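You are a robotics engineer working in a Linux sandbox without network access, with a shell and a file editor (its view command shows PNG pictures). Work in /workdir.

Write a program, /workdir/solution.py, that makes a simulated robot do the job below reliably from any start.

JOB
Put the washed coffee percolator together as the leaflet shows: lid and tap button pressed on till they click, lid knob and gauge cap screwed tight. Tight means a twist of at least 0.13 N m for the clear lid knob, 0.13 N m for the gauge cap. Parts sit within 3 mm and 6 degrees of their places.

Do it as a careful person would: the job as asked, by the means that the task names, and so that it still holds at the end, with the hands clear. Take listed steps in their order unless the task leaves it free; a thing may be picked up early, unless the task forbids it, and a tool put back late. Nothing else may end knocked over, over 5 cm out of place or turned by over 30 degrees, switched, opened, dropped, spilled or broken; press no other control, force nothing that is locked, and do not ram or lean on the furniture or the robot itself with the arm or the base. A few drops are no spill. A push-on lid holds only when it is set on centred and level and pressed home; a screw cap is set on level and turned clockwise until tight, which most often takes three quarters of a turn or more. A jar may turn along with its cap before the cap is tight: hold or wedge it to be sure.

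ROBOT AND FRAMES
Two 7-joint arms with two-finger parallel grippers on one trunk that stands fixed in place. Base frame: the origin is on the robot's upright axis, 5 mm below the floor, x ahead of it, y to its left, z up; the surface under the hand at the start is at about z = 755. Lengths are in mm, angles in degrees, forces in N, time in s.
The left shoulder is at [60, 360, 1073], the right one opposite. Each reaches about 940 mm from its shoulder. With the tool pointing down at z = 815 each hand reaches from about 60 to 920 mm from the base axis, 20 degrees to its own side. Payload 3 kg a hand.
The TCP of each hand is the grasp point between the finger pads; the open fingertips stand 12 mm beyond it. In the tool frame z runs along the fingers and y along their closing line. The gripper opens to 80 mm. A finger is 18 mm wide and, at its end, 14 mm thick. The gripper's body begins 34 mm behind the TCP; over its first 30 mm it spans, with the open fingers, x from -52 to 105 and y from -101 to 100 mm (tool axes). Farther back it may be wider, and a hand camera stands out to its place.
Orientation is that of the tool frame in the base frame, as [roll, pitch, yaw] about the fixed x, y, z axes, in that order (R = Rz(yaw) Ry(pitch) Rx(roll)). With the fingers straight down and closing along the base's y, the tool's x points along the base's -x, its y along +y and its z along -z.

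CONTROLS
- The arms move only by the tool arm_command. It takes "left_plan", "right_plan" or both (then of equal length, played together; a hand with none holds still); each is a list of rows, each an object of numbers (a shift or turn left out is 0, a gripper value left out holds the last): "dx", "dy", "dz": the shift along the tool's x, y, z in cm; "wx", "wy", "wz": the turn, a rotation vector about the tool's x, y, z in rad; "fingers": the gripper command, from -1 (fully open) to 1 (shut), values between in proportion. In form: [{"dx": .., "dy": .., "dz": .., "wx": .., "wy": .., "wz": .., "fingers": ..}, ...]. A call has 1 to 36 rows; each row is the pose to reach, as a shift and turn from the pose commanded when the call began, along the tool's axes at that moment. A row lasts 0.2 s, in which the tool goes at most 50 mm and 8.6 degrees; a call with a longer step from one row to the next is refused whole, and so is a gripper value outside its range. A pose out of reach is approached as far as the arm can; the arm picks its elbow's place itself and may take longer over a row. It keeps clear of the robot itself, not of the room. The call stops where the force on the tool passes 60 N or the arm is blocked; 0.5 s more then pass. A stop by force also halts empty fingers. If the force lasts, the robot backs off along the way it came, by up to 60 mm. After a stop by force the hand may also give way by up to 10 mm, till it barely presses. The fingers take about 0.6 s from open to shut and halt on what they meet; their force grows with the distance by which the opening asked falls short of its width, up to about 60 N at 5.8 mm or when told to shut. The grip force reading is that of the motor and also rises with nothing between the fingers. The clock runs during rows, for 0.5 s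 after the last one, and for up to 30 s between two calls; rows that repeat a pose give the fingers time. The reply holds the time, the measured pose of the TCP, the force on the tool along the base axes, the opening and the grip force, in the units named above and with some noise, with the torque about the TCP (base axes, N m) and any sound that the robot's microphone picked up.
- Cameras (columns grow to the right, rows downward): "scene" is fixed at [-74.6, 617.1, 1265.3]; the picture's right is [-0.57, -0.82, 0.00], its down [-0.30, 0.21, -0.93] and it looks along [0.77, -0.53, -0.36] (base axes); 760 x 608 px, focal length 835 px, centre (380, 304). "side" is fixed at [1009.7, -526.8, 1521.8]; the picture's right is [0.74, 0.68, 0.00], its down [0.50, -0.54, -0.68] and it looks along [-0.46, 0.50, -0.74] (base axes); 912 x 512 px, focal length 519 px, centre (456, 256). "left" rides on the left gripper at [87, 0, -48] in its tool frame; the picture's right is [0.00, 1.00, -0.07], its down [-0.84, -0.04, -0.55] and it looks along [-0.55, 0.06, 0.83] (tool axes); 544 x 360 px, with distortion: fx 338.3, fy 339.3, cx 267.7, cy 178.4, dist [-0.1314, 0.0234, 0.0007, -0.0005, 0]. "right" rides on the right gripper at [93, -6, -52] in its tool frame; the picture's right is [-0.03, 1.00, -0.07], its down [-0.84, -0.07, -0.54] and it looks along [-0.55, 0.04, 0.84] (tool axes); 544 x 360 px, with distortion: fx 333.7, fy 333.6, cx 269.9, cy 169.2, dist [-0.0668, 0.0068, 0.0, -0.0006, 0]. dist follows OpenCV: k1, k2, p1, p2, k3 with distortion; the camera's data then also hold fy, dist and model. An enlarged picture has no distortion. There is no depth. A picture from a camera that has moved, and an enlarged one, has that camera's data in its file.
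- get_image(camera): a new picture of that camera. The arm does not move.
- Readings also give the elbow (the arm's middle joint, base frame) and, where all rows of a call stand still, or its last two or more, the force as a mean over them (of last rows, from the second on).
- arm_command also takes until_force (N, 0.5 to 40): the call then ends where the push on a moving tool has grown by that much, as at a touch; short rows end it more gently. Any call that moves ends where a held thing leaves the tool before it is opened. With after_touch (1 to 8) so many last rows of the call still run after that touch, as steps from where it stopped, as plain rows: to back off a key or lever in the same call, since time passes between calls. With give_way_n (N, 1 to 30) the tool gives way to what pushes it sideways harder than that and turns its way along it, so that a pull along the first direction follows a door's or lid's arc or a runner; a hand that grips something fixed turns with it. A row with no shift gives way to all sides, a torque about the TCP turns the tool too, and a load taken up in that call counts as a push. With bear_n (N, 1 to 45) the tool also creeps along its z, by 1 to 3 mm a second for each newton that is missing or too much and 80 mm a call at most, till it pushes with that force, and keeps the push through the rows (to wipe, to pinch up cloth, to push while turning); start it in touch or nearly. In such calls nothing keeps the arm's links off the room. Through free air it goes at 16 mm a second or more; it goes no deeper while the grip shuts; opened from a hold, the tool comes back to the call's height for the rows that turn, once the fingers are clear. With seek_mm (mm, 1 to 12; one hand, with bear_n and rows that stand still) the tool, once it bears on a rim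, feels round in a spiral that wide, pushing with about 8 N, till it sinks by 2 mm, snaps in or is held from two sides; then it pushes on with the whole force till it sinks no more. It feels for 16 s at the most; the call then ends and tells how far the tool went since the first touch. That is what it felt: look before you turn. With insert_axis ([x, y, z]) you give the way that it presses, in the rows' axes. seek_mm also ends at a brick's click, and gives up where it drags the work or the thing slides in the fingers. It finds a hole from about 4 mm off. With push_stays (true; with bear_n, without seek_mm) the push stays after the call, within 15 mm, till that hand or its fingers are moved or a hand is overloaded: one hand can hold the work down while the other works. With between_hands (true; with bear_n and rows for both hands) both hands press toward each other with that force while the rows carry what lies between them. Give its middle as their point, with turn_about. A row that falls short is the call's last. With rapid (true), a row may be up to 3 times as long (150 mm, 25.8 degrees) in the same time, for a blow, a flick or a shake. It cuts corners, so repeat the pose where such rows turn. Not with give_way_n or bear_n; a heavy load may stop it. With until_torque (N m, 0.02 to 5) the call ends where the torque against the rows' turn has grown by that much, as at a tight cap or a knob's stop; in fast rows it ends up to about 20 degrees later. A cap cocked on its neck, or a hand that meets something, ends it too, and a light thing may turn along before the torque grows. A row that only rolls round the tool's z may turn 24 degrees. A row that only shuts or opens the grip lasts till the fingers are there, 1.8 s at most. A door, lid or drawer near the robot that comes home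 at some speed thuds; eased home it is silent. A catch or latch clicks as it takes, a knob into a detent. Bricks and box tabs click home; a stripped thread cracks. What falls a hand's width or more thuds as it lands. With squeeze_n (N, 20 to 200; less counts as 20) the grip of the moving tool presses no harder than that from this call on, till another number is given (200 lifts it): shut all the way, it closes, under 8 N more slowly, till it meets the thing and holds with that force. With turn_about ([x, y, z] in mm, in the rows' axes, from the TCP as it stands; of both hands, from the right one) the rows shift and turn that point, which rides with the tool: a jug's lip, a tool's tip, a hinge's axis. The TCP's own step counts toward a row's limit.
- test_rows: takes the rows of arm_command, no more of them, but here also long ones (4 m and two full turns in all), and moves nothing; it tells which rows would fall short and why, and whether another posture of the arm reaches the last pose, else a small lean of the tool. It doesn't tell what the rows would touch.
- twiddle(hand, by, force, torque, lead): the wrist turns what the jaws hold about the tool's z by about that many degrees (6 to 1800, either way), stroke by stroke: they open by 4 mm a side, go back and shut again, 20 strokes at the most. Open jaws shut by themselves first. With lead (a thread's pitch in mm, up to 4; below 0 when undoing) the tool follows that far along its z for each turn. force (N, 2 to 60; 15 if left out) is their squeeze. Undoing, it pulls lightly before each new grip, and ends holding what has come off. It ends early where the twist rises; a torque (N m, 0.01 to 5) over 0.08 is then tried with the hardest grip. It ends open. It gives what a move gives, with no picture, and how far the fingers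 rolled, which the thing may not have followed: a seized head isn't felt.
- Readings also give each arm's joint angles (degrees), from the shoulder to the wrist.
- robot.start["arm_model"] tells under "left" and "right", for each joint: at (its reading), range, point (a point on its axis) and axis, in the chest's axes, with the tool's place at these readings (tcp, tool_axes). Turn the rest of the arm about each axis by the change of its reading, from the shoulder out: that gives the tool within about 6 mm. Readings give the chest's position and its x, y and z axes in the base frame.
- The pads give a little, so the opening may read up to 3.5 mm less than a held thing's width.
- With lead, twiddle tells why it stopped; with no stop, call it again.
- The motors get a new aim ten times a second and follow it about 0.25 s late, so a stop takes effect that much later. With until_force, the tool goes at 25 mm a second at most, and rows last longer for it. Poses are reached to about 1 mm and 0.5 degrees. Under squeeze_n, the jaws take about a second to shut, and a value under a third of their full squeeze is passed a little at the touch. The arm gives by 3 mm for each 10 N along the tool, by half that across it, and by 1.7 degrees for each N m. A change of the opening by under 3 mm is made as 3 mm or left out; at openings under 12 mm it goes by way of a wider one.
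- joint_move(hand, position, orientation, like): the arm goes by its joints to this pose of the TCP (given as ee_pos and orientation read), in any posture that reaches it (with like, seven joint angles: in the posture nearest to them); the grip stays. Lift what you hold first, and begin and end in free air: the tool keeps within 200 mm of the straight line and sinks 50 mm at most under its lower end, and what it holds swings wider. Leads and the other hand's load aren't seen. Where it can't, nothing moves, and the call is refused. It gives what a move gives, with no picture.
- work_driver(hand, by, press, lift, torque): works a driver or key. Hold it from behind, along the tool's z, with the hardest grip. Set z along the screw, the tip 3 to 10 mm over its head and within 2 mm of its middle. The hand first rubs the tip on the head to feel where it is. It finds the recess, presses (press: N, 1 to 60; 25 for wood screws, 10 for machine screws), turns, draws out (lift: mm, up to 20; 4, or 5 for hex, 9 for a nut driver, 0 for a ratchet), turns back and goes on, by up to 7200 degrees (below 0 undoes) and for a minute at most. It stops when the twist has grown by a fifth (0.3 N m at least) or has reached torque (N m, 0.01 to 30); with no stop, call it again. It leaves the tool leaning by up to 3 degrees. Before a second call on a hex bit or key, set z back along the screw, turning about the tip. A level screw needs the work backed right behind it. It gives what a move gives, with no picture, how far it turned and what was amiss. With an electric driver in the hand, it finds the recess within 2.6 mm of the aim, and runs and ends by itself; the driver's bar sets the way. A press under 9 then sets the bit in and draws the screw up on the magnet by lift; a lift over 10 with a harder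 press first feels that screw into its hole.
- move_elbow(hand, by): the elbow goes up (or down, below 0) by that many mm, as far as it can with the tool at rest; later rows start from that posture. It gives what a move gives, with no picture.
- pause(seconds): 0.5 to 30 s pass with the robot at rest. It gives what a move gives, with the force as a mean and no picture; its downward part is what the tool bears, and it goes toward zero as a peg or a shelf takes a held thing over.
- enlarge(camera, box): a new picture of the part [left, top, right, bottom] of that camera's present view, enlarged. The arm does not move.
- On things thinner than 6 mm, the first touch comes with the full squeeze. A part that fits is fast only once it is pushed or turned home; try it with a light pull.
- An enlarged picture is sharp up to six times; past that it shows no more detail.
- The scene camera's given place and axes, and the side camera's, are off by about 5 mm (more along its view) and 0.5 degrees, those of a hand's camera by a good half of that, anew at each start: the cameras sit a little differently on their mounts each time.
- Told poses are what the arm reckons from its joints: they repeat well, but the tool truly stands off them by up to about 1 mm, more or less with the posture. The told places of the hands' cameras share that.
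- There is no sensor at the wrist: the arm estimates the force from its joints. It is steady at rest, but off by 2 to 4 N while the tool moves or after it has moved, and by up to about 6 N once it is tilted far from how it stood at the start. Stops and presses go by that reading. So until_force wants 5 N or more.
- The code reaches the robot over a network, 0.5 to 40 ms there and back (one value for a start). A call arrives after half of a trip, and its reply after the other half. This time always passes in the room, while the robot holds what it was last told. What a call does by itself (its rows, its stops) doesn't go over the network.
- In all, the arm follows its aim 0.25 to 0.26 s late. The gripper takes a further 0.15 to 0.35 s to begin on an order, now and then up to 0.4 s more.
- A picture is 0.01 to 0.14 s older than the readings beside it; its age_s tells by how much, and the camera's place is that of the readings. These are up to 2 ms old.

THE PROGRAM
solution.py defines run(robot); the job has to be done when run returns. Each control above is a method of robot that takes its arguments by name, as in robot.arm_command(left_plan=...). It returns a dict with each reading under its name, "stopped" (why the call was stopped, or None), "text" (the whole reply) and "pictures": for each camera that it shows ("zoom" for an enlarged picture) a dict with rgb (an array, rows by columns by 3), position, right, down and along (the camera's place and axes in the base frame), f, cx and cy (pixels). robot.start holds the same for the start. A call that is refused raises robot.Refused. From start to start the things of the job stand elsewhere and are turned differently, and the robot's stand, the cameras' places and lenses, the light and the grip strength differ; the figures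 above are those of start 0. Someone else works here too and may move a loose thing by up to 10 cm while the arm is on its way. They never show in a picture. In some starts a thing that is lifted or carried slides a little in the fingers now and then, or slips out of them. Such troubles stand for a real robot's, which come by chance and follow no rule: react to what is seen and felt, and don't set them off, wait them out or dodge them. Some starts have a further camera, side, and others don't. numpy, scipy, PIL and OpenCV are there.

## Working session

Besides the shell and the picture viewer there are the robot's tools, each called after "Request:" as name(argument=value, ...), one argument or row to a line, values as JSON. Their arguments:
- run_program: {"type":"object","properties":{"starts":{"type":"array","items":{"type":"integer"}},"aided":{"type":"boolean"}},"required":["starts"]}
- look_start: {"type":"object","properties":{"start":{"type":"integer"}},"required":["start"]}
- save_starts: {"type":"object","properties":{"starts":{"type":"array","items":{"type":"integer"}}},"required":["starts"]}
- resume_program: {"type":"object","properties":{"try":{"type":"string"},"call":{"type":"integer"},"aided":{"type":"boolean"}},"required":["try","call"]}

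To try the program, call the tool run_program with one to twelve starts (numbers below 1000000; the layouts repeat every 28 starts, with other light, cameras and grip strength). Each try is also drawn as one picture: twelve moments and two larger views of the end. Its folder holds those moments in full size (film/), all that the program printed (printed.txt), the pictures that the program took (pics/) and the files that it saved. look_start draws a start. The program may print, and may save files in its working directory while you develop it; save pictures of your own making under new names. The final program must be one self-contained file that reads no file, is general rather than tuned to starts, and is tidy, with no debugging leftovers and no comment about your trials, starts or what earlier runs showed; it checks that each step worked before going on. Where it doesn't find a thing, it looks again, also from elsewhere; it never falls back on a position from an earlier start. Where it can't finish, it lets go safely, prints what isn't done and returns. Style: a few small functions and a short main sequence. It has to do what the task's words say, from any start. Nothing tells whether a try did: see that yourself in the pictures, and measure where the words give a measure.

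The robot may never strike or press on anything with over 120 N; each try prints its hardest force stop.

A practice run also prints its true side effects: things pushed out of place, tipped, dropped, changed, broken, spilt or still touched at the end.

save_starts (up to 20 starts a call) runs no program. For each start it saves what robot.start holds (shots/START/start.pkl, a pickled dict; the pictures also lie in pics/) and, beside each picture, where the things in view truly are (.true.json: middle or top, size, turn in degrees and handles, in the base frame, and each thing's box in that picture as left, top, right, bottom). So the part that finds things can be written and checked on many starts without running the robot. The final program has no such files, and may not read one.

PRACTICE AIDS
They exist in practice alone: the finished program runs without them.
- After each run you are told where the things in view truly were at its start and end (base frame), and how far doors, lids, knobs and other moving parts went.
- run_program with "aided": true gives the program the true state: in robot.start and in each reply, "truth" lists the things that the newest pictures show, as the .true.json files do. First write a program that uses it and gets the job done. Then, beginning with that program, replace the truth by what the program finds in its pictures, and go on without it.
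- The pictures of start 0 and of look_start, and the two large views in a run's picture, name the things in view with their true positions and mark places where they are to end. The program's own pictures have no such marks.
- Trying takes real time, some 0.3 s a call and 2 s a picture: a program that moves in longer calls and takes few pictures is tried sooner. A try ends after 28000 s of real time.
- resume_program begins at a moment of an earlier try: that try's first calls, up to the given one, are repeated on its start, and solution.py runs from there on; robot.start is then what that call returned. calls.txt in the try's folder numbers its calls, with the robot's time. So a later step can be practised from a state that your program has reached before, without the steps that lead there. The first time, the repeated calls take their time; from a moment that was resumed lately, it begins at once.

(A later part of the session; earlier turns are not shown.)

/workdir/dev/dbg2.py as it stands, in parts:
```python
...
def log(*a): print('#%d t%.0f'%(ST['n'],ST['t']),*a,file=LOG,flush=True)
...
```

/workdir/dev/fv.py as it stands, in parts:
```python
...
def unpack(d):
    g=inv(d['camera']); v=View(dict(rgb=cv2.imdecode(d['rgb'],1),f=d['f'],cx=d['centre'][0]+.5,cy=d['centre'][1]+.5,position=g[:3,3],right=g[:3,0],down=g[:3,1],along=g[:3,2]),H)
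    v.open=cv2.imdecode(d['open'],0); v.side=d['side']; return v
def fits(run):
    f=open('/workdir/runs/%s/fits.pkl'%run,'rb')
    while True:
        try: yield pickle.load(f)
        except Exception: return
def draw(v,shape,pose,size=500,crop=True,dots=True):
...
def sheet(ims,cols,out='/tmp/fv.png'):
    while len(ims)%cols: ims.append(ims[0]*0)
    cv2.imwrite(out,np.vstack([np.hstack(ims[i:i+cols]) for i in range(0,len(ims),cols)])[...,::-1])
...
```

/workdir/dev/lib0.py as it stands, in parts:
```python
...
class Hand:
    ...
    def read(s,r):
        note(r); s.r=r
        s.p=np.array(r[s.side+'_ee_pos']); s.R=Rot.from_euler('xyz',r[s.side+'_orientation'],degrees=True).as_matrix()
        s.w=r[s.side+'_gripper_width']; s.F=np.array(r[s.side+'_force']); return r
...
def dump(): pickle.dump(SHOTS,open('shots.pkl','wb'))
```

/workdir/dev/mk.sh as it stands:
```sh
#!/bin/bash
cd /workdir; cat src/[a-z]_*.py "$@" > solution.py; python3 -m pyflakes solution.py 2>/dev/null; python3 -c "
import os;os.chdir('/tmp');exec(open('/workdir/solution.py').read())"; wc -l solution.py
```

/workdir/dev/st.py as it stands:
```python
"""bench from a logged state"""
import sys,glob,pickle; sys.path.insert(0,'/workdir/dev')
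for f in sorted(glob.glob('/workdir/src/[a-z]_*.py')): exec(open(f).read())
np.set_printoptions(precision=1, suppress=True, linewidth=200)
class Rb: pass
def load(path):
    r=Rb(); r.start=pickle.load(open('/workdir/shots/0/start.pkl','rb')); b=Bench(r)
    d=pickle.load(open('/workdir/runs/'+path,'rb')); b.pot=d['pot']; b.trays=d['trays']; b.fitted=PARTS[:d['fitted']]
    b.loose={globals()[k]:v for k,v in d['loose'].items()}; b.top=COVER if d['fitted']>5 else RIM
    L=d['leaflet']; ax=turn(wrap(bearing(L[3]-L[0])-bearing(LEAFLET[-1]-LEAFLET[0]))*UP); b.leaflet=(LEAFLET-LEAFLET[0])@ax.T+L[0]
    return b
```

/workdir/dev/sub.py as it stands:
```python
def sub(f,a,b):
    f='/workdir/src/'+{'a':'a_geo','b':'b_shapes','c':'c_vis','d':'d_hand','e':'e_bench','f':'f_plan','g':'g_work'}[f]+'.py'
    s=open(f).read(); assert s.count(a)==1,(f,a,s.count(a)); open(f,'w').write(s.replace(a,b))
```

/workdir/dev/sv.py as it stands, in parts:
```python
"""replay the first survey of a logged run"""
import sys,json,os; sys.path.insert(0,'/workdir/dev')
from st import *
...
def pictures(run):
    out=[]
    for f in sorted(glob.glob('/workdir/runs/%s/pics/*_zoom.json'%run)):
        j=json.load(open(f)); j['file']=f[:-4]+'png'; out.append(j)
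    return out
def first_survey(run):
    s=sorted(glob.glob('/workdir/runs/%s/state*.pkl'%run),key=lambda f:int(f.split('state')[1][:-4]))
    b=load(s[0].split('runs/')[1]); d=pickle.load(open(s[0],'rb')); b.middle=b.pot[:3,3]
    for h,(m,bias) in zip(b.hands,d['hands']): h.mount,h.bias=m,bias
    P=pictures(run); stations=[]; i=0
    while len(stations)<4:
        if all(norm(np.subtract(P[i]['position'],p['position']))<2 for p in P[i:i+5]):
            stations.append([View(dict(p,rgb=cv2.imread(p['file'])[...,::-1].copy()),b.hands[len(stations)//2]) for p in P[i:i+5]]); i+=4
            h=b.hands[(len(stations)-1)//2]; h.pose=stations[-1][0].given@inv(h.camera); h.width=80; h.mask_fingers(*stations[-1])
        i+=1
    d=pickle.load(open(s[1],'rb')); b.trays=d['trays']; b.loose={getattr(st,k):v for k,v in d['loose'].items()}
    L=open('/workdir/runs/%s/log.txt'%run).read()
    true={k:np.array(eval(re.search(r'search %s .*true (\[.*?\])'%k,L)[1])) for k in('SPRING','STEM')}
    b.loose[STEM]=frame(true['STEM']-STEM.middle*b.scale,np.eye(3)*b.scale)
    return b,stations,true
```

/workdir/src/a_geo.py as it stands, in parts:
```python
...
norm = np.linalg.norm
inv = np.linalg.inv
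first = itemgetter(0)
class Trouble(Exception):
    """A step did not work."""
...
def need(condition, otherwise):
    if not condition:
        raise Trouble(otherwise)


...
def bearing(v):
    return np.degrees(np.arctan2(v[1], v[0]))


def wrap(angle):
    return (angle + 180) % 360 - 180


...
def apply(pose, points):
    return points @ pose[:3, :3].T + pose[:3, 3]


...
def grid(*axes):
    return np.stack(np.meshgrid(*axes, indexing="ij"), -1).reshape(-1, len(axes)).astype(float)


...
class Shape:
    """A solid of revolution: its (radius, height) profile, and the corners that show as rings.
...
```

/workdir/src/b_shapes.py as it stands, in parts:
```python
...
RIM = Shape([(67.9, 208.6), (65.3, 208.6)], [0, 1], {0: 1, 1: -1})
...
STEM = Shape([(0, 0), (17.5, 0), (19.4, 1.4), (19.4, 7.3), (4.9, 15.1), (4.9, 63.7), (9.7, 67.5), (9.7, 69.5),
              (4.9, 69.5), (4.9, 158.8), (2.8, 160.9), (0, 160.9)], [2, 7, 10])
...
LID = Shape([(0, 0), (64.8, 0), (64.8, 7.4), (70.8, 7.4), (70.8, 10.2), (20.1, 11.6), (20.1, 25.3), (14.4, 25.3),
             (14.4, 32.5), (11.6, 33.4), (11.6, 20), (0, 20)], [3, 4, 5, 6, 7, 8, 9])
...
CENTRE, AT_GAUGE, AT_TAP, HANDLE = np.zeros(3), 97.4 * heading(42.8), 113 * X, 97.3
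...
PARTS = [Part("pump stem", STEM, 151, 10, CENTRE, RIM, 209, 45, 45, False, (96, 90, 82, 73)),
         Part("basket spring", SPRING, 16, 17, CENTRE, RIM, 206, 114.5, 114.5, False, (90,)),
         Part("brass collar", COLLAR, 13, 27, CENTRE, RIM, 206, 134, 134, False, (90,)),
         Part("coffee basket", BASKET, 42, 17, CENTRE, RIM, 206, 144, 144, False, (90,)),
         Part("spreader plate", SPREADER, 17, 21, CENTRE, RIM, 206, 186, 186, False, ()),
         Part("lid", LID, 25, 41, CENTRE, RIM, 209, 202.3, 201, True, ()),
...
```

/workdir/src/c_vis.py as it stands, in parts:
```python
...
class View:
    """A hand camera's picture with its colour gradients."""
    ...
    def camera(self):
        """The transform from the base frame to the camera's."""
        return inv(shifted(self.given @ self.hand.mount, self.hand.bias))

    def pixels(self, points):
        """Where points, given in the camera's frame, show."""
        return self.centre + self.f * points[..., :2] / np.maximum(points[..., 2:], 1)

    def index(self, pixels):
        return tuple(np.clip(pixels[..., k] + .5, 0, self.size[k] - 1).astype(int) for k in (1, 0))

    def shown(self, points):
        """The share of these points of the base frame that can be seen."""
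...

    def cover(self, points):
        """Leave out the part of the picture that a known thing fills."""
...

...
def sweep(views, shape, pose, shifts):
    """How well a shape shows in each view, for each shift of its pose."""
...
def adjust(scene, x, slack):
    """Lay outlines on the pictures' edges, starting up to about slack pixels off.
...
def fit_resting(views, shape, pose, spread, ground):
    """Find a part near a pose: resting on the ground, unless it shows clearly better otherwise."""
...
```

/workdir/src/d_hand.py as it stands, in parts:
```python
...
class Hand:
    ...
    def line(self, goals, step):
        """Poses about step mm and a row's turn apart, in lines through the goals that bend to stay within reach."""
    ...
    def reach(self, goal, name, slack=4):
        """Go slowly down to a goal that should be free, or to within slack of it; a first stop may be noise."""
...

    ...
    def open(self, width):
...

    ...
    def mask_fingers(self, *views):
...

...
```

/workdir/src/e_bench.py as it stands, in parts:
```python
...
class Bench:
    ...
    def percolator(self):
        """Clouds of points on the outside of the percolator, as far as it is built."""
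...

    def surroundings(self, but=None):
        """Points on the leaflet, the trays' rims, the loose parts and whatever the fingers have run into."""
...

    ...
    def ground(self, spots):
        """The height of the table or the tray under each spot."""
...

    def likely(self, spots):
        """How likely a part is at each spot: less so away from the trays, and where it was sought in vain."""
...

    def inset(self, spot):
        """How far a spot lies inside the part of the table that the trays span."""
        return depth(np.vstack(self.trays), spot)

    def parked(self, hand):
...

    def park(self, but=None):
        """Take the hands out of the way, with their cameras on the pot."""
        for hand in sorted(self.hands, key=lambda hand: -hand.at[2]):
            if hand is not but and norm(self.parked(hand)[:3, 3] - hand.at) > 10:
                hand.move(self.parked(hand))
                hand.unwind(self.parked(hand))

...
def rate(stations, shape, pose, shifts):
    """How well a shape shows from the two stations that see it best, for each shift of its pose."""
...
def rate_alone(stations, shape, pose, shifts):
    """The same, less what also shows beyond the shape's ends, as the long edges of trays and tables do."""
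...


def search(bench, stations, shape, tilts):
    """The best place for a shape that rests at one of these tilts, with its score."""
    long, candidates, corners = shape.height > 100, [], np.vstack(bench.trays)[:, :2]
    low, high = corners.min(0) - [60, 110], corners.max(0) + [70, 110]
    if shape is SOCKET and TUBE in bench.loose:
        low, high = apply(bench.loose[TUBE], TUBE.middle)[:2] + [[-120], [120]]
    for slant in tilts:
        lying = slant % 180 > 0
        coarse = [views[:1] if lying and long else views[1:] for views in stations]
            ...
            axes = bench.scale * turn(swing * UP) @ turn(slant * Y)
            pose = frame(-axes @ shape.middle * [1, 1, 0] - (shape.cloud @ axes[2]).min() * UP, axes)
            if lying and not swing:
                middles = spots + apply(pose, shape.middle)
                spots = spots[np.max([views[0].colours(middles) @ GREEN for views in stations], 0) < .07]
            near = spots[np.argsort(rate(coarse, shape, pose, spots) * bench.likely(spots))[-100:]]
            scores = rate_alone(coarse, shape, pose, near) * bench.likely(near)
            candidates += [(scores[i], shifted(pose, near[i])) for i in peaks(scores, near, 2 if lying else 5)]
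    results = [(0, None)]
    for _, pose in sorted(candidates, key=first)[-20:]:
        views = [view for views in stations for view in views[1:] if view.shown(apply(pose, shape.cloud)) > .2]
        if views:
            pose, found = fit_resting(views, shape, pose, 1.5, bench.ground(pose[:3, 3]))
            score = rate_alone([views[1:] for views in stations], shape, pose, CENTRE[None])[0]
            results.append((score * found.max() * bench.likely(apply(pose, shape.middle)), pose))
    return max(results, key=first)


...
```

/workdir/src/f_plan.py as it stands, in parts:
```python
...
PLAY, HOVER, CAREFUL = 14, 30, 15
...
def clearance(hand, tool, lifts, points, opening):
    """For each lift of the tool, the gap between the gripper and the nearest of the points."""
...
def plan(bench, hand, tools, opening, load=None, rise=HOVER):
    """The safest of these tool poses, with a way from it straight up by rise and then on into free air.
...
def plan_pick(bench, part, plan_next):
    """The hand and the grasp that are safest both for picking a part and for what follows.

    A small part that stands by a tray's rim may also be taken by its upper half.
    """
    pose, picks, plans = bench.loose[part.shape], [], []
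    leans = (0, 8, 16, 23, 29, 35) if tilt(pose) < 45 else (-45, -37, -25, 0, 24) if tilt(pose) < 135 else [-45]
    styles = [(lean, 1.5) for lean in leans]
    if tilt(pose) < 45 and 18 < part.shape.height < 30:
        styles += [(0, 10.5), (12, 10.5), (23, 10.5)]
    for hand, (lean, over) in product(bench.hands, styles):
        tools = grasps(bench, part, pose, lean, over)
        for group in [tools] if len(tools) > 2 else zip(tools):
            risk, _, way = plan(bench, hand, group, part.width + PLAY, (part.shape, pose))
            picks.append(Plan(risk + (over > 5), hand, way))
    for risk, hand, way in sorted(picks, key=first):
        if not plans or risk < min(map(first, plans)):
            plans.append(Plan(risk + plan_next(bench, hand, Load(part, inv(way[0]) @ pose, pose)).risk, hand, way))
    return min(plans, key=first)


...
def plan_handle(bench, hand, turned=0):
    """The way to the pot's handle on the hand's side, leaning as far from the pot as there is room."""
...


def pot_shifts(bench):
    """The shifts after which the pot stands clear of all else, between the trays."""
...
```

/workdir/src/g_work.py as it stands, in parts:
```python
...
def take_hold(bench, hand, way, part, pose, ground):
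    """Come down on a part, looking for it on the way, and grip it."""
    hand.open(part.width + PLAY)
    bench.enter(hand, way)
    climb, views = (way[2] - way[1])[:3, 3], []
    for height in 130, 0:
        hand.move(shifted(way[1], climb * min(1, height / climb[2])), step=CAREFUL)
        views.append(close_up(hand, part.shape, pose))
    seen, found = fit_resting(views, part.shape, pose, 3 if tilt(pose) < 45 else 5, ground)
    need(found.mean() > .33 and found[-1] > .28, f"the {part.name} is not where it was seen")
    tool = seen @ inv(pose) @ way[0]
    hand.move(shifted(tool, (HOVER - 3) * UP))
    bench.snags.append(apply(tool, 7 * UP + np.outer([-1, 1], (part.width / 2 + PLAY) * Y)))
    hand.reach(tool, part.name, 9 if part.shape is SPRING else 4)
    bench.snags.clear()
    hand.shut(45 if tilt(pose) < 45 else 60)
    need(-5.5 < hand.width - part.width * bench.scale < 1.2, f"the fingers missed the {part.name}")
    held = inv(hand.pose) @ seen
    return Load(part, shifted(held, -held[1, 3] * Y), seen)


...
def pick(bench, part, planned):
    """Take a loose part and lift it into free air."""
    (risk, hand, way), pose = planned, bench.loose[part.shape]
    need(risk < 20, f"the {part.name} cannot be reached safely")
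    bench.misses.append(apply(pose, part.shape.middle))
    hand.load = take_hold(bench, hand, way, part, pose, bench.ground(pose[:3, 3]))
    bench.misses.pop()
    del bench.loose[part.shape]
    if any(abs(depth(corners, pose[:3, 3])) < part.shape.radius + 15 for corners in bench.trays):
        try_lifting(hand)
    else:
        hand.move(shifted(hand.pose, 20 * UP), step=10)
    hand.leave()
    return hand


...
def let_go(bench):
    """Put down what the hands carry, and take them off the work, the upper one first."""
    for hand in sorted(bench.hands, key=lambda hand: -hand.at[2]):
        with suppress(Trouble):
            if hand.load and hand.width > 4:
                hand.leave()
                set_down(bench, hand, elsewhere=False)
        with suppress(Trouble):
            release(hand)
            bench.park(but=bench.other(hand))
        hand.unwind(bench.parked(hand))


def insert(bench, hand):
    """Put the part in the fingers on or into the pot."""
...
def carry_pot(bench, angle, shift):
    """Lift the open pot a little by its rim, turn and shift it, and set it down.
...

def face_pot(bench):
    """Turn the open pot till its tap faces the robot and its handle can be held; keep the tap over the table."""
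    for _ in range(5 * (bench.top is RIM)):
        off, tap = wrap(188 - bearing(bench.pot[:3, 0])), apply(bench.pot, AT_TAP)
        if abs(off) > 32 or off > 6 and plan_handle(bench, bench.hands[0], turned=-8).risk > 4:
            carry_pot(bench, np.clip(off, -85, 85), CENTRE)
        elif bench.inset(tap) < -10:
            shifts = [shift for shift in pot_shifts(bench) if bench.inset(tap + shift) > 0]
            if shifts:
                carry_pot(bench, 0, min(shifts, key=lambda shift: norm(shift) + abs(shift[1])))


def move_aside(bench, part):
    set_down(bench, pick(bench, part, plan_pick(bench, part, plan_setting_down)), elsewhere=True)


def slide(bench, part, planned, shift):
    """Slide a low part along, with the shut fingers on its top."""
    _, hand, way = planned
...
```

```bash
cd /workdir && ls runs/026_start6/*.pkl runs/033_start34/*.pkl runs/037_start5/*.pkl | tr '\n' ' '; cat > dev/sv2.py <<'EOF'
"""all surveys of a logged run: yields bench, stations, truth"""
import sys; sys.path.insert(0,'/workdir/dev')
from sv import *
def surveys(run,which=None):
    S=sorted((int(f.split('state')[1][:-4]),f) for f in glob.glob('/workdir/runs/%s/state*.pkl'%run))
    L=open('/workdir/runs/%s/log.txt'%run).read()
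    ends=sorted({int(n) for n in re.findall(r'#(\d+) t\d+ +search',L)})
    P=pictures(run); groups=[]; i=0
    while i+5<=len(P):
        if all(norm(np.subtract(P[i]['position'],p['position']))<2 for p in P[i:i+5]): groups.append(P[i:i+5]); i+=4
        i+=1
    for k,n in enumerate(ends):
        if which is not None and k not in which: continue
        f=[f for m,f in S if m<n][-1]; b=load(f.split('runs/')[1]); d=pickle.load(open(f,'rb'))
        b.middle=pickle.load(open(S[0][1],'rb'))['pot'][:3,3]; b.trays=pickle.load(open(S[1][1],'rb'))['trays']
        for h,(m,bias) in zip(b.hands,d['hands']): h.mount,h.bias=m,bias
        stations=[]
        for j,g in enumerate(groups[4*k:4*k+4]):
            h=b.hands[j//2]; stations.append([View(dict(p,rgb=cv2.imread(p['file'])[...,::-1].copy()),h) for p in g])
            h.pose=stations[-1][0].given@inv(h.camera); h.width=80 if k==0 else 30; h.mask_fingers(*stations[-1])
        for view,cloud in product(sum(stations,[]),[*b.percolator(),b.leaflet]): view.cover(cloud)
        true={m[0]:(np.array(eval(m[1])),float(m[2])) for m in re.findall(r'#%d t\d+ +search (\w+) .*true (\[.*?\]) tilt (\d+)'%n,L)}
        yield b,stations,true
EOF
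cat > /tmp/t1.py <<'EOF'
import sys; sys.path.insert(0,'/workdir/dev')
from sv2 import *
import fv
pose=[x[7] for x in fv.fits('050_start44') if x[0]==64][-1]
ims=[]
for b,stations,true in surveys('050_start44',[0,1,2]):
    print(true['STEM'], rate([v[1:] for v in stations],STEM,pose,CENTRE[None]), rate_alone([v[1:] for v in stations],STEM,pose,CENTRE[None]).round(3).tolist(), rate_alone([v[:1] for v in stations],STEM,pose,CENTRE[None]).round(3).tolist())
    for views in stations[:2]:
        s=sweep(views,STEM,pose,CENTRE[None])[:,0]; print(s.round(2).tolist())
        ims.append(fv.draw(views[0],STEM,pose,crop=False,dots=False)); ims.append(fv.draw(views[1+s[1:].argmax()],STEM,pose,dots=False))
fv.sheet(ims,4)
EOF
OMP_NUM_THREADS=1 python3 /tmp/t1.py
```

```text
runs/026_start6/fits.pkl runs/026_start6/state137.pkl runs/026_start6/state185.pkl runs/026_start6/state30.pkl runs/026_start6/state84.pkl runs/033_start34/fits.pkl runs/033_start34/state108.pkl runs/033_start34/state137.pkl runs/033_start34/state195.pkl runs/033_start34/state228.pkl runs/033_start34/state259.pkl runs/033_start34/state289.pkl runs/033_start34/state30.pkl runs/033_start34/state347.pkl runs/033_start34/state442.pkl runs/033_start34/state474.pkl runs/033_start34/state627.pkl runs/037_start5/fits.pkl runs/037_start5/state103.pkl runs/037_start5/state148.pkl runs/037_start5/state200.pkl runs/037_start5/state263.pkl runs/037_start5/state296.pkl runs/037_start5/state30.pkl runs/037_start5/state325.pkl runs/037_start5/state358.pkl runs/037_start5/state417.pkl runs/037_start5/state430.pkl runs/037_start5/state568.pkl runs/037_start5/state581.pkl runs/037_start5/state626.pkl runs/037_start5/state664.pkl runs/037_start5/state702.pkl (array([654., 454., 763.]), 94.0) [0.18] [0.179] [0.231]
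[0.21, 0.0, 0.0, 0.14, 0.08]
[0.25, 0.13, 0.0, 0.22, 0.0]
(array([654., 454., 763.]), 94.0) [0.14] [0.107] [0.115]
[0.16, 0.0, 0.0, 0.13, 0.14]
[0.13, 0.15, 0.0, 0.15, 0.0]
(array([654., 454., 763.]), 94.0) [0.21] [0.204] [0.265]
[0.33, 0.0, 0.0, 0.11, 0.25]
[0.2, 0.0, 0.0, 0.17, 0.0]
```

View /tmp/fv.png

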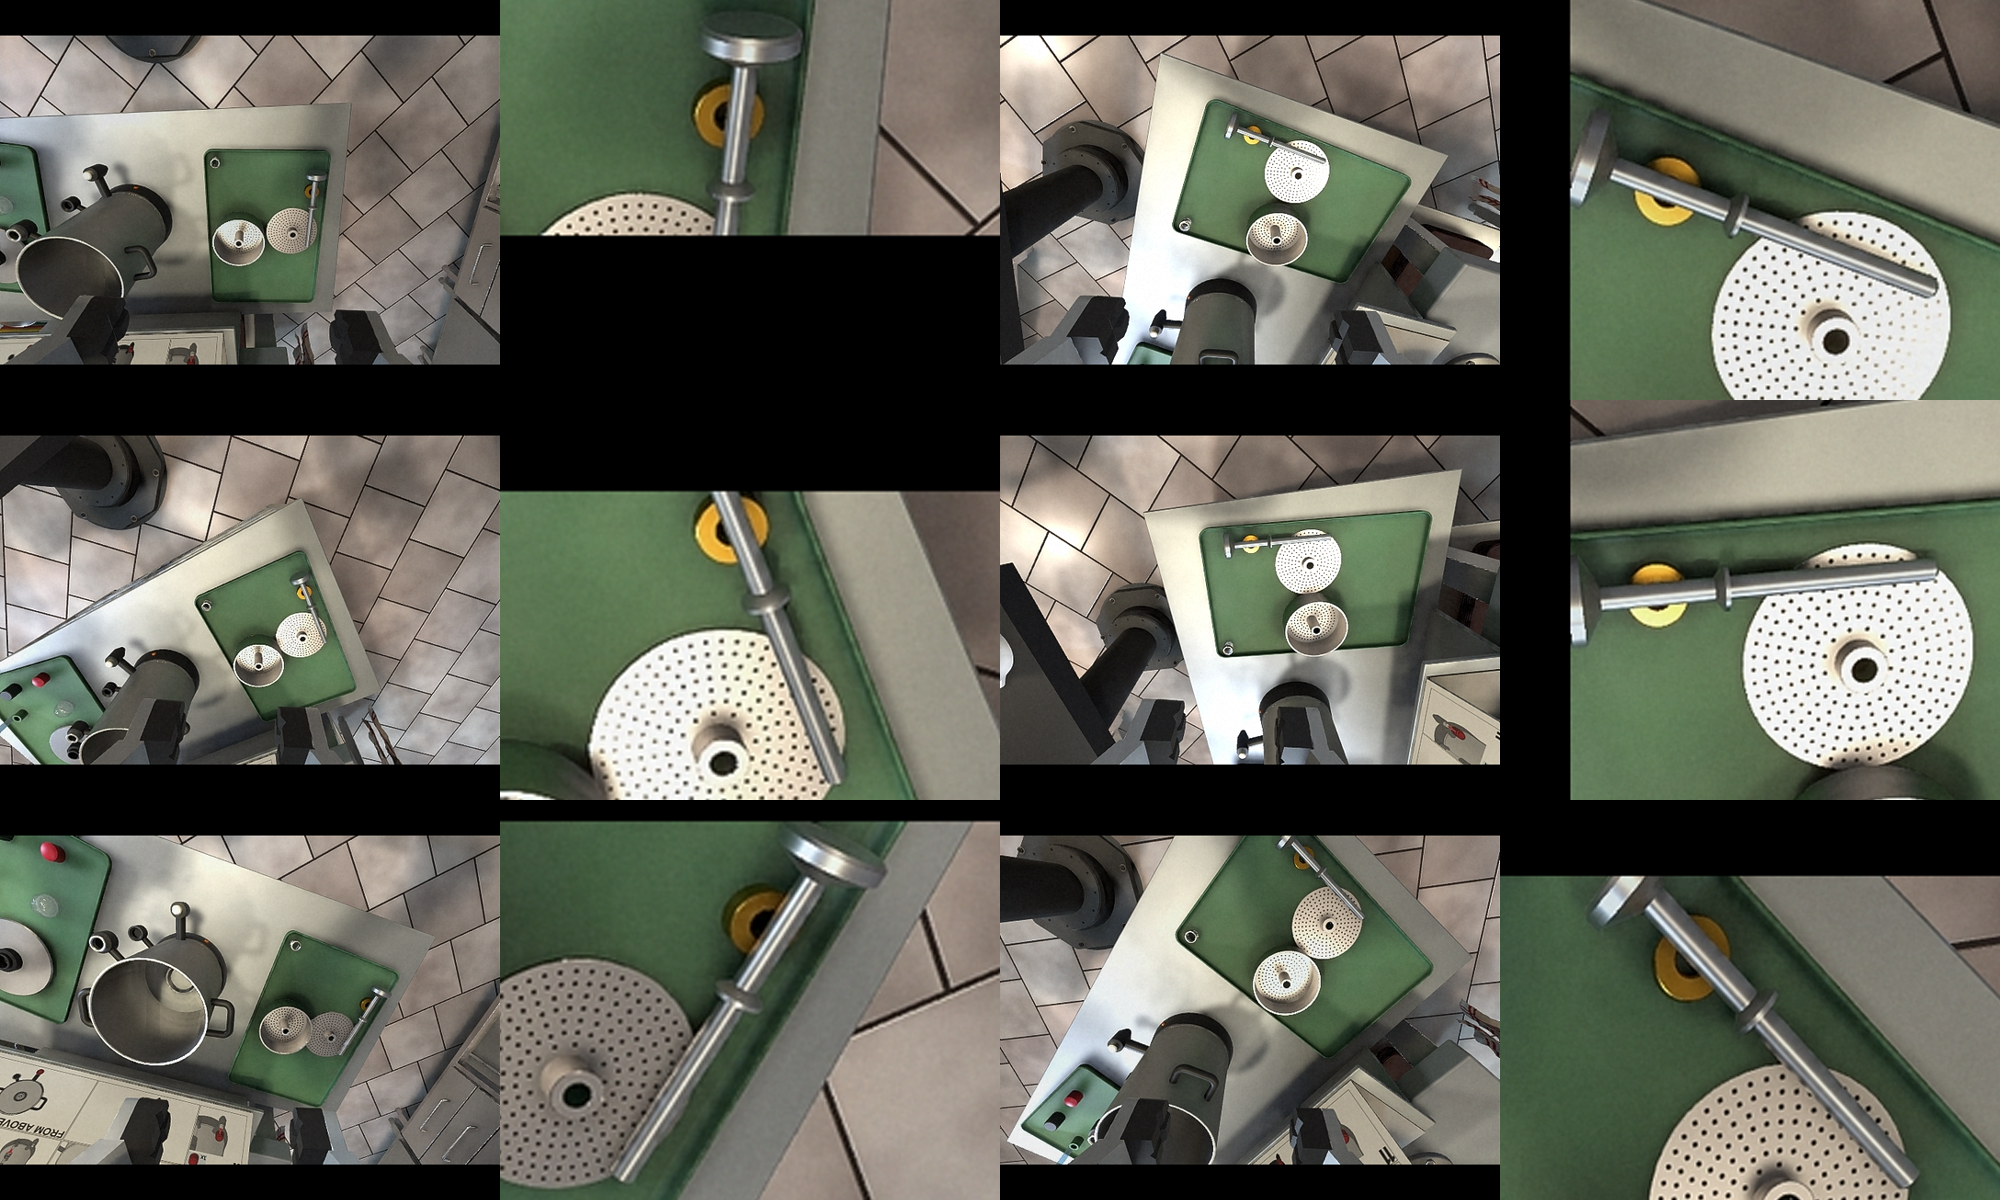

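```bash
cd /workdir && cp -r src /tmp/src_050 && python3 - <<'EOF'
import sys; sys.path.insert(0,'dev')
from sub import sub
sub('b','''

COVER = Shape(LID.profile + [0, 201.4], LID.rings)
''','''COVER = Shape(LID.profile + [0, 201.4], LID.rings)
FOOT = Shape([*STEM.profile[:5], (0, 15.1)], [2, 3])
''')
sub('e','''    """The same, less what also shows beyond the shape's ends, as the long edges of trays and tables do."""
    beyond = min(shape.height + 12, 145) * pose[:3, 2]
    scores = rate(stations, shape, pose, np.vstack([shifts, shifts + beyond, shifts - beyond])).reshape(3, -1)
''','''    """The same, less what also shows beyond the shape's ends, as the long edges of trays and tables do."""
    if shape is STEM:
        return np.sqrt(np.prod([rate(stations, piece, pose, shifts).clip(0) for piece in (STEM, FOOT)], 0))
    beyond = min(shape.height + 12, 145) * pose[:3, 2]
    scores = rate(stations, shape, pose, np.vstack([shifts, shifts + beyond, shifts - beyond])).reshape(3, -1)
''')
sub('e','''rate_alone([views[1:] for views in stations], shape''','''rate_alone([views[not long:] for views in stations], shape''')
EOF
cat > /tmp/t2.py <<'EOF'
import sys,time; sys.path.insert(0,'/workdir/dev')
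from sv2 import *
src=open('/workdir/src/e_bench.py').read()
src=src[src.index('def search'):src.index('def survey')].replace('return max(results, key=first)','return sorted(results,key=first)[::-1], sorted(candidates,key=first)[::-1]')
exec(src,vars(st))
for a in sys.argv[1:]:
  run,w=a.split(':')
  for b,stations,true in surveys(run,[int(c) for c in w]):
    t=time.time()
    s,p=st.search(b,stations,LID,[0])[0][0]
    for v in sum(stations,[]): v.cover(apply(p,LID.cloud))
    for tilts in [0],PARTS[0].tilts:
        R,C=st.search(b,stations,STEM,tilts)
        ok=lambda p: p is not None and norm(apply(p,STEM.middle)-true['STEM'][0])<12
        f=lambda L,want: next(((i,round(float(s),2),apply(p,STEM.middle).round().tolist()) for i,(s,p) in enumerate(L) if p is not None and ok(p)==want),None)
        print(run,true['STEM'],len(tilts),'true',f(R,1),'false',f(R,0),'| coarse',(f(C,1) or [0,0])[:2],f(C,0)[:2],'%.0fs'%(time.time()-t),flush=True)
        if R[0][0]>.25: break
EOF
(OMP_NUM_THREADS=1 timeout 570 python3 /tmp/t2.py 050_start44:0123 050_start41:01 > /tmp/o1 2>&1 &
OMP_NUM_THREADS=1 timeout 570 python3 /tmp/t2.py 050_start43:0 033_start34:0 026_start6:012 > /tmp/o2 2>&1; wait); cat /tmp/o1 /tmp/o2
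```

```text
050_start44 (array([654., 454., 763.]), 94.0) 1 true None false (0, 0.11, [584.0, -147.0, 837.0]) | coarse [0, 0] (0, 0.21) 12s
050_start44 (array([654., 454., 763.]), 94.0) 4 true (0, 0.16, [655.0, 453.0, 762.0]) false (4, 0.1, [656.0, 455.0, 779.0]) | coarse (1, 0.19) (0, 0.2) 107s
050_start44 (array([654., 454., 763.]), 94.0) 1 true None false (0, 0.17, [582.0, -145.0, 838.0]) | coarse [0, 0] (0, 0.23) 11s
050_start44 (array([654., 454., 763.]), 94.0) 4 true (0, 0.13, [655.0, 453.0, 762.0]) false (4, 0.09, [531.0, 449.0, 757.0]) | coarse (0, 0.19) (2, 0.19) 105s
050_start44 (array([654., 454., 763.]), 94.0) 1 true None false (0, 0.1, [579.0, -145.0, 830.0]) | coarse [0, 0] (0, 0.23) 11s
050_start44 (array([654., 454., 763.]), 94.0) 4 true (0, 0.11, [655.0, 453.0, 762.0]) false (1, 0.11, [553.0, -61.0, 756.0]) | coarse (4, 0.18) (0, 0.23) 111s
050_start44 (array([654., 454., 763.]), 94.0) 1 true None false (0, 0.07, [582.0, -144.0, 830.0]) | coarse [0, 0] (0, 0.24) 10s
050_start44 (array([654., 454., 763.]), 94.0) 4 true (0, 0.12, [655.0, 453.0, 762.0]) false (3, 0.08, [620.0, 462.0, 762.0]) | coarse (0, 0.17) (1, 0.16) 92s
050_start41 (array([ 789., -106.,  844.]), 0.0) 1 true (0, 0.26, [789.0, -105.0, 844.0]) false (1, 0.06, [694.0, 294.0, 846.0]) | coarse (0, 0.39) (1, 0.18) 12s
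050_start41 (array([837., 133., 883.]), 0.0) 1 true None false (0, 0.11, [722.0, 413.0, 848.0]) | coarse [0, 0] (0, 0.22) 11s
050_start41 (array([837., 133., 883.]), 0.0) 4 true None false (0, 0.15, [632.0, -36.0, 780.0]) | coarse [0, 0] (0, 0.24) 85s
050_start43 (array([469., 313., 801.]), 71.0) 1 true None false (0, 0.07, [680.0, 365.0, 836.0]) | coarse [0, 0] (0, 0.19) 12s
050_start43 (array([469., 313., 801.]), 71.0) 4 true None false (0, 0.06, [496.0, 315.0, 768.0]) | coarse (49, 0.14) (0, 0.2) 97s
033_start34 (array([730., 411., 775.]), 93.0) 1 true None false (0, 0.12, [732.0, -99.0, 843.0]) | coarse [0, 0] (0, 0.21) 11s
033_start34 (array([730., 411., 775.]), 93.0) 4 true (0, 0.12, [731.0, 410.0, 772.0]) false (2, 0.07, [728.0, 416.0, 788.0]) | coarse (3, 0.16) (0, 0.17) 94s
026_start6 (array([712., 403., 776.]), 92.0) 1 true None false (0, 0.1, [732.0, -99.0, 835.0]) | coarse [0, 0] (0, 0.18) 12s
026_start6 (array([712., 403., 776.]), 92.0) 4 true (0, 0.13, [712.0, 404.0, 777.0]) false (4, 0.1, [677.0, -55.0, 765.0]) | coarse (3, 0.21) (0, 0.23) 104s
026_start6 (array([603., 344., 771.]), 95.0) 1 true None false (0, 0.07, [639.0, -122.0, 836.0]) | coarse [0, 0] (0, 0.19) 12s
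026_start6 (array([603., 344., 771.]), 95.0) 4 true (0, 0.13, [603.0, 346.0, 771.0]) false (3, 0.09, [834.0, 480.0, 766.0]) | coarse (4, 0.22) (0, 0.25) 97s
026_start6 (array([ 644., -112.,  774.]), 93.0) 1 true None false (0, 0.08, [651.0, -215.0, 835.0]) | coarse [0, 0] (0, 0.19) 11s
026_start6 (array([ 644., -112.,  774.]), 93.0) 4 true (0, 0.19, [644.0, -112.0, 771.0]) false (1, 0.19, [644.0, -115.0, 798.0]) | coarse (0, 0.31) (4, 0.23) 99s
```

```bash
cd /workdir && cp /tmp/src_050/e_bench.py src/e_bench.py && cat > /tmp/t3.py <<'EOF'
import sys,time; sys.path.insert(0,'/workdir/dev')
from sv2 import *
src=open('/workdir/src/e_bench.py').read()
src=src[src.index('def search'):src.index('    results = [(0, None)]')]+'    return sorted(candidates,key=first)[::-1]\n'
exec(src.replace('def search','def cands'),vars(st))
for a in sys.argv[1:]:
  run,w=a.split(':')
  for k,(b,stations,true) in zip(w,surveys(run,[int(c) for c in w])):
    s,p=st.search(b,stations,LID,[0])
    for v in sum(stations,[]): v.cover(apply(p,LID.cloud))
    out=[]; O=CENTRE[None]; whole=[v[:1] for v in stations]; quad=[v[1:] for v in stations]
    for tilts in [0],PARTS[0].tilts:
        C=st.cands(b,stations,STEM,tilts)
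        for i,(s,p0) in enumerate(C[:90]):
            views=[v for vs in stations for v in vs[1:] if v.shown(apply(p0,STEM.cloud))>.2]
            if not views: continue
            cf=rate(whole,FOOT,p0,O)[0]
            p,found=fit_resting(views,STEM,p0,1.5,b.ground(p0[:3,3]))
            sh=np.array([v.shown(apply(p,STEM.cloud)) for v in views])
            fv=[v for v in views if v.shown(apply(p,FOOT.cloud))>.6]
            ff=adjust(lambda x:[(v,FOOT,v.camera@p) for v in fv],np.zeros(1),1)[1] if fv else np.zeros(1)
            out.append(dict(i=i,ly=len(tilts)>1,c=s,cf=cf,err=norm(apply(p,STEM.middle)-true['STEM'][0]),p=p,lk=b.likely(apply(p,STEM.middle)),
              rq=rate_alone(quad,STEM,p,O)[0],ra=rate_alone(stations,STEM,p,O)[0],r=rate(stations,STEM,p,O)[0],rf=rate(stations,FOOT,p,O)[0],rfq=rate(quad,FOOT,p,O)[0],fmax=found.max(),fmean=found@sh/sh.sum(),ff=ff.mean()))
    pickle.dump(out,open('/tmp/feat_%s_%s.pkl'%(run,k),'wb')); print(run,k,flush=True)
EOF
(OMP_NUM_THREADS=1 python3 /tmp/t3.py 050_start44:0123 050_start41:1 > /tmp/o1 2>&1 &
OMP_NUM_THREADS=1 python3 /tmp/t3.py 050_start43:0 033_start34:0 026_start6:012 > /tmp/o2 2>&1; wait); cat /tmp/o1 /tmp/o2
```

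```text
050_start44 0
050_start44 1
050_start44 2
050_start44 3
050_start41 1
050_start43 0
033_start34 0
026_start6 0
026_start6 1
026_start6 2
```

```bash
cd /workdir && cat > /tmp/t4.py <<'EOF'
import pickle,glob,numpy as np
D={f[10:-4]:pickle.load(open(f,'rb')) for f in sorted(glob.glob('/tmp/feat_*'))}
for k,L in D.items():
    T=[d for d in L if d['err']<9]
    t=max(T,key=lambda d:d['fmean']) if T else None
    print(k,'ranks',[d['i'] for d in T][:5], {a:round(float(t[a]),2) for a in('c','cf','err','rq','ra','rf','fmax','fmean','ff')} if t else '')
for e in ['rq*fmax','ra*fmax','ra*fmean','fmean','ra*fmean*ff','r*fmean*ff','fmean*ff','fmean**2*ff','ra*fmean**2*ff','r*fmean**2*ff','ra*rf*fmean','ra*fmean**2','ra*fmean**3','ra*fmean**3*rf**.5','r*fmean**3*rf']:
    out=[]
    for k,L in D.items():
        s=lambda d: np.nan_to_num(eval(e,{},{a:(max(v,0) if a!='p' else v) for a,v in d.items()}))*d['lk']
        t=max([s(d) for d in L if d['err']<9],default=0); f=max(s(d) for d in L if d['err']>30)
        out.append((t,f))
    m=np.median([t for t,f in out])
    print('%-22s'%e,' '.join('%.1f'%(t/f if t else m/f) for t,f in out),'| med %.3f'%m)
EOF
python3 /tmp/t4.py
```

```text
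026_start6_0 ranks [0, 1, 3, 4, 17] {'c': 0.16, 'cf': 0.13, 'err': 1.57, 'rq': 0.2, 'ra': 0.25, 'rf': 0.17, 'fmax': 0.6, 'fmean': 0.54, 'ff': 0.28}
026_start6_1 ranks [0, 1, 2, 3, 5] {'c': 0.24, 'cf': 0.08, 'err': 1.47, 'rq': 0.18, 'ra': 0.23, 'rf': 0.23, 'fmax': 0.56, 'fmean': 0.47, 'ff': 0.45}
026_start6_2 ranks [0, 1, 2, 4, 10] {'c': 0.17, 'cf': 0.09, 'err': 2.37, 'rq': 0.25, 'ra': 0.27, 'rf': 0.37, 'fmax': 0.74, 'fmean': 0.46, 'ff': 0.43}
033_start34_0 ranks [0, 1, 2, 3, 4] {'c': 0.2, 'cf': 0.05, 'err': 2.82, 'rq': 0.12, 'ra': 0.18, 'rf': 0.16, 'fmax': 0.55, 'fmean': 0.51, 'ff': 0.4}
050_start41_1 ranks [] 
050_start43_0 ranks [15] {'c': 0.16, 'cf': 0.1, 'err': 3.82, 'rq': 0.2, 'ra': 0.2, 'rf': 0.22, 'fmax': 0.59, 'fmean': 0.49, 'ff': 0.48}
050_start44_0 ranks [0, 7, 18, 33, 46] {'c': 0.15, 'cf': 0.19, 'err': 5.27, 'rq': 0.15, 'ra': 0.17, 'rf': 0.17, 'fmax': 0.62, 'fmean': 0.55, 'ff': 0.28}
050_start44_1 ranks [5, 9, 22, 42] {'c': 0.14, 'cf': 0.19, 'err': 5.51, 'rq': 0.14, 'ra': 0.14, 'rf': 0.21, 'fmax': 0.63, 'fmean': 0.5, 'ff': 0.36}
050_start44_2 ranks [0, 1, 4, 5, 28] {'c': 0.22, 'cf': 0.13, 'err': 1.78, 'rq': 0.21, 'ra': 0.25, 'rf': 0.18, 'fmax': 0.53, 'fmean': 0.5, 'ff': 0.44}
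050_start44_3 ranks [6, 9, 20, 27, 28] {'c': 0.15, 'cf': 0.1, 'err': 2.01, 'rq': 0.14, 'ra': 0.16, 'rf': 0.27, 'fmax': 0.59, 'fmean': 0.56, 'ff': 0.5}
rq*fmax                2.1 1.9 4.1 1.1 0.9 1.5 1.1 0.9 1.9 1.0 | med 0.104
ra*fmax                1.9 1.8 3.4 1.5 0.9 1.5 1.1 0.9 2.1 0.8 | med 0.121
ra*fmean               2.1 2.0 2.2 2.0 1.4 1.5 1.2 1.1 2.5 1.3 | med 0.104
fmean                  1.2 1.3 1.3 1.3 1.3 1.0 1.3 1.2 1.3 1.3 | med 0.498
ra*fmean*ff            4.5 5.0 2.5 2.7 5.5 4.5 2.2 1.3 3.5 3.7 | med 0.047
r*fmean*ff             2.9 2.1 2.2 2.7 4.6 2.9 2.3 1.4 3.6 3.2 | med 0.049
fmean*ff               2.2 2.0 1.4 2.0 5.0 2.9 1.8 1.4 1.9 3.0 | med 0.226
fmean**2*ff            3.8 3.3 1.9 3.7 9.2 3.2 3.0 2.4 4.0 5.6 | med 0.109
ra*fmean**2*ff         7.9 8.6 3.2 5.0 9.4 5.2 3.4 2.3 6.9 9.9 | med 0.023
r*fmean**2*ff          3.6 3.4 3.0 5.1 8.4 3.4 3.0 2.5 5.8 4.9 | med 0.025
ra*rf*fmean            2.6 2.7 5.1 1.2 3.5 2.8 0.9 0.7 1.9 2.0 | med 0.022
ra*fmean**2            3.5 2.9 2.9 3.6 2.1 1.8 1.5 1.4 3.3 2.2 | med 0.051
ra*fmean**3            4.8 4.2 3.7 6.1 3.3 2.1 1.9 1.7 4.2 3.5 | med 0.026
ra*fmean**3*rf**.5     7.9 7.8 5.5 5.9 7.8 3.3 3.7 3.6 7.7 10.5 | med 0.012
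r*fmean**3*rf          4.8 3.5 7.5 4.2 9.3 3.3 2.7 2.4 4.5 7.0 | med 0.006
```

```bash
cd /workdir && cat > /tmp/t5.py <<'EOF'
import sys; sys.path.insert(0,'/workdir/dev')
from fv import *
import st
b=st.load('050_start44/state71.pkl')
x=[x for x in fits('050_start44') if x[0]==64][-1]; ims=[]
for d in x[3]:
    v=unpack(d)
    g=grid(np.arange(630,755,.25),np.arange(400,500,.25),[757]); px=np.float32(v.pixels(apply(v.camera,g))).reshape(500,400,2)
    im=cv2.remap(v.rgb,px,None,cv2.INTER_CUBIC).transpose(1,0,2)[::-1].copy()
    for y in range(400,500,10): cv2.putText(im,str(y),(0,int(400-(y-400)*4)),0,.35,(255,255,0)); cv2.line(im,(340,int(400-(y-400)*4)),(385,int(400-(y-400)*4)),(255,255,0))
    for p in b.surroundings()[len(b.leaflet):len(b.leaflet)+960]: cv2.circle(im,(int((p[0]-630)*4),int(400-(p[1]-400)*4)),2,(255,0,0),-1)
    ims.append(im)
sheet(ims,2); print(b.trays,b.pot[:3,3])
EOF
OMP_NUM_THREADS=1 python3 /tmp/t5.py
```

```text
[array([[860.8, 223.1, 758.1],
       [514.8, 261.2, 758.1],
       [540.3, 493.3, 758.1],
       [886.3, 455.2, 758.1]]), array([[ 752.6, -363.1,  758.1],
       [ 420.5, -282. ,  758.1],
       [ 479.7,  -39.6,  758.1],
       [ 811.8, -120.7,  758.1]])] [638.6  99.8 744.1]
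```

View /tmp/fv.png

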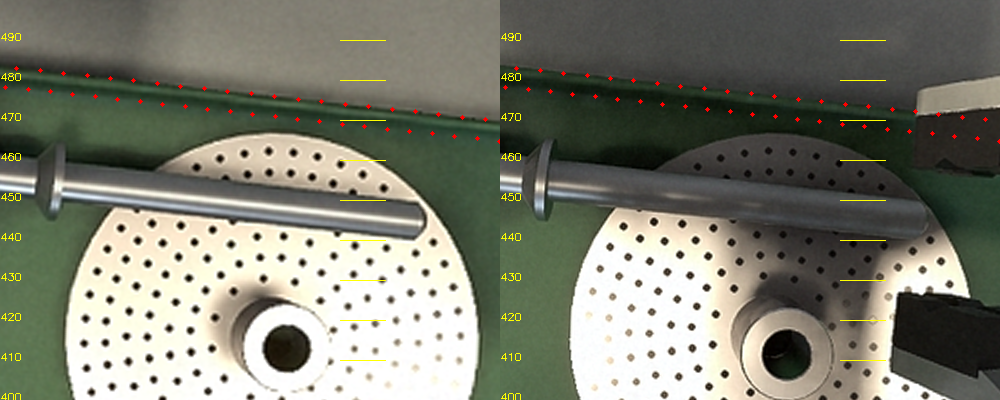

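```bash
cd /workdir && python3 - <<'EOF'
import sys; sys.path.insert(0,'dev')
from sub import sub
sub('e','''    results = [(0, None)]
    for _, pose in sorted(candidates, key=first)[-20:]:
        views = [view for views in stations for view in views[1:] if view.shown(apply(pose, shape.cloud)) > .2]
        if views:
            pose, found = fit_resting(views, shape, pose, 1.5, bench.ground(pose[:3, 3]))
            score = rate_alone([views[1:] for views in stations], shape, pose, CENTRE[None])[0]
            results.append((score * found.max() * bench.likely(apply(pose, shape.middle)), pose))
    return max(results, key=first)
''','''    return max((vet(bench, stations, shape, pose) for _, pose in sorted(candidates, key=first)[-40:]), key=first)
''')
sub('e','''def search(bench''','''def vet(bench, stations, shape, pose):
    """Fit a shape to the enlarged views of a place, and score it. The stem must show in all of them, foot and all."""
    shares = {view: view.shown(apply(pose, shape.cloud)) for views in stations for view in views[1:]}
    shares = {view: share for view, share in shares.items() if share > .2}
    if not shares:
        return 0, pose
    pose, found = fit_resting([*shares], shape, pose, 1.5, bench.ground(pose[:3, 3]))
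    if shape is STEM:
        score = (11 * rate_alone(stations, STEM, pose, CENTRE[None]) * np.average(found, 0, [*shares.values()]) ** 3
                 * np.sqrt(rate(stations, FOOT, pose, CENTRE[None]).clip(.03)))
    else:
        score = rate_alone([views[1:] for views in stations], shape, pose, CENTRE[None]) * found.max()
    return score[0] * bench.likely(apply(pose, shape.middle)), pose


def search(bench''')
sub('e','''    def inset(self, spot):''','''    def confirm(self, found, spot, trouble):
        """Go on if a part was found at a spot; else note that it was sought there in vain."""
        if not found:
            self.misses.append(spot)
            raise Trouble(trouble)

    def inset(self, spot):''')
sub('e','''    def park(self, but=None):
        """Take the hands out of the way, with their cameras on the pot."""
        for hand in sorted(self.hands, key=lambda hand: -hand.at[2]):
''','''    def in_turn(self):
        """The hands in the order in which they can leave: those at work from the top down, else the inner one first."""
        return sorted(self.hands, key=lambda hand: -hand.at[2] if hand.way else
                      (hand.at[1] - self.parked(hand)[1, 3]) * hand.sign)

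    def park(self, but=None):
        """Take the hands out of the way, with their cameras on the pot."""
        for hand in self.in_turn():
''')
sub('g','''    """Put down what the hands carry, and take them off the work, the upper one first."""
    for hand in sorted(bench.hands, key=lambda hand: -hand.at[2]):
''','''    """Put down what the hands carry, and take them off the work."""
    for hand in bench.in_turn():
''')
sub('g','''    """Come down on a part, looking for it on the way, and grip it."""
    hand.open(part.width + PLAY)
''','''    """Come down on a part, looking for it on the way, and grip it. In a tight place the fingers open less."""
    room = clearance(hand, way[0], CENTRE[None], bench.surroundings(but=part.shape), part.width)[0]
    hand.open(part.width * bench.scale + np.clip(room, 6, PLAY))
''')
sub('g','''    climb, views = (way[2] - way[1])[:3, 3], []
''','''    climb, spot, views = (way[2] - way[1])[:3, 3], apply(pose, part.shape.middle), []
''')
sub('g','''need(found.mean() > .33 and found[-1] > .28, f"the''','''bench.confirm(found.mean() > .33 and found[-1] > .28, spot, f"the''')
sub('g','''need(-5.5 < hand.width - part.width * bench.scale < 1.2, f"the''','''bench.confirm(-5.5 < hand.width - part.width * bench.scale < 1.2, spot, f"the''')
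sub('g','''(part.width / 2 + PLAY) * Y)))''','''(hand.width / 2 + 7) * Y)))''')
sub('g','''    bench.misses.append(apply(pose, part.shape.middle))
    hand.load = take_hold(bench, hand, way, part, pose, bench.ground(pose[:3, 3]))
    bench.misses.pop()
''','''    hand.load = take_hold(bench, hand, way, part, pose, bench.ground(pose[:3, 3]))
''')
sub('f','''plan(bench, hand, group, part.width + PLAY, (part.shape, pose))''','''plan(bench, hand, group, part.width + 9, (part.shape, pose))''')
s=open('src/g_work.py').read()
a=s.index('def face_pot'); b=s.index('def move_aside')
s=s[:a]+'''def face_pot(bench):
    """Turn the open pot till its tap faces the robot and its handle can be held, and bring it within easy reach."""
    def amiss(shift):
        """By how much the shifted pot stands too far from a shoulder, or its tap juts out over the table."""
        far = max(norm((bench.pot[:3, 3] + shift - hand.shoulder)[:2]) for hand in bench.hands)
        return max(0, far - 835, -bench.inset(apply(bench.pot, AT_TAP) + shift))

    for _ in range(5 * (bench.top is RIM)):
        off = wrap(188 - bearing(bench.pot[:3, 0]))
        if abs(off) > 32 or off > 6 and plan_handle(bench, bench.hands[0], turned=-8).risk > 4:
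            carry_pot(bench, np.clip(off, -85, 85), CENTRE)
        elif amiss(CENTRE) > 10:
            shifts = [shift for shift in pot_shifts(bench) if amiss(shift) < amiss(CENTRE) - 10]
            if shifts:
                carry_pot(bench, 0, min(shifts, key=lambda shift: 20 * amiss(shift) + norm(shift) + abs(shift[1])))


'''+s[b:]
open('src/g_work.py','w').write(s)
EOF
grep -h "squeeze_n" runs/050_start49/log.txt runs/050_start52/log.txt | awk '{print $NF}' | uniq | tr '\n' ' '; grep -h " pot \[" runs/050_start49/log.txt runs/050_start52/log.txt | awk '{print $(NF-9),$(NF-8),$(NF-7)}' | uniq | sed -n '1p;$p'
cat > /tmp/t6.py <<'EOF'
import sys,time; sys.path.insert(0,'/workdir/dev')
from sv2 import *
for run in sys.argv[1:]:
  for b,stations,true in surveys(run,[0]):
    s,p=st.search(b,stations,LID,[0])
    for v in sum(stations,[]): v.cover(apply(p,LID.cloud))
    s,p=st.search(b,stations,STEM,[0])
    print(run[9:],'%.2f'%s,'%.0f'%norm(apply(p,STEM.middle)-true['STEM'][0]),end='; ',flush=True)
EOF
(OMP_NUM_THREADS=1 python3 /tmp/t6.py $(cd runs; ls -d 048* 037_start{14,4,7} 033_start{10,28,57}) > /tmp/o1 2>&1 &
OMP_NUM_THREADS=1 python3 /tmp/t6.py $(cd runs; ls -d 049* 050_start{41,49,52,65} 026_start{20,25}) > /tmp/o2 2>&1; wait); cat /tmp/o1 /tmp/o2
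```

```text
9.7 16.0 26.0 16.3 20.3 39.5 35.5 0.0 36.3 36.1 35.7 36.1 35.7 35.5 35.7 35.9 10.6 26.2 54.0 26.0 25.8 25.6 26.0 26.2 26.0 25.8 25.6 25.8 26.0 26.2 26.0 25.6 26.2 24.1 54.0 1.4 1.9 3.2 9.8 16.3 16.6 25.4 16.5 20.6 39.5 39.4 35.5 0.0 35.7 35.8 35.7 35.8 35.7 35.5 36.0 10.7 25.8 54.4 25.8 26.2 25.9 25.8 25.9 26.1 26.2 26.4 26.2 25.9 25.8 26.4 24.3 54.1 S 0.993 face
745.03] S 0.998
10 0.79 2; 28 0.85 1; 57 0.72 1; 14 0.95 0; 4 0.75 1; 7 0.44 0; 12 0.38 1; 17 1.13 1; 18 1.26 1; 19 0.82 1; 22 0.38 1; 3 1.11 1; 5 1.17 1; 8 0.94 1; 20 0.88 1; 25 1.41 1; 23 0.67 1; 26 1.21 1; 27 1.04 1; 30 0.78 1; 39 0.74 1; 47 0.54 1; 41 0.58 1; 49 0.74 1; 52 1.21 1; 65 0.79 1; 
```

```bash
cd /workdir && dev/mk.sh dev/dbg2.py && python3 -m py_compile solution.py
```

```text
1482 solution.py
```

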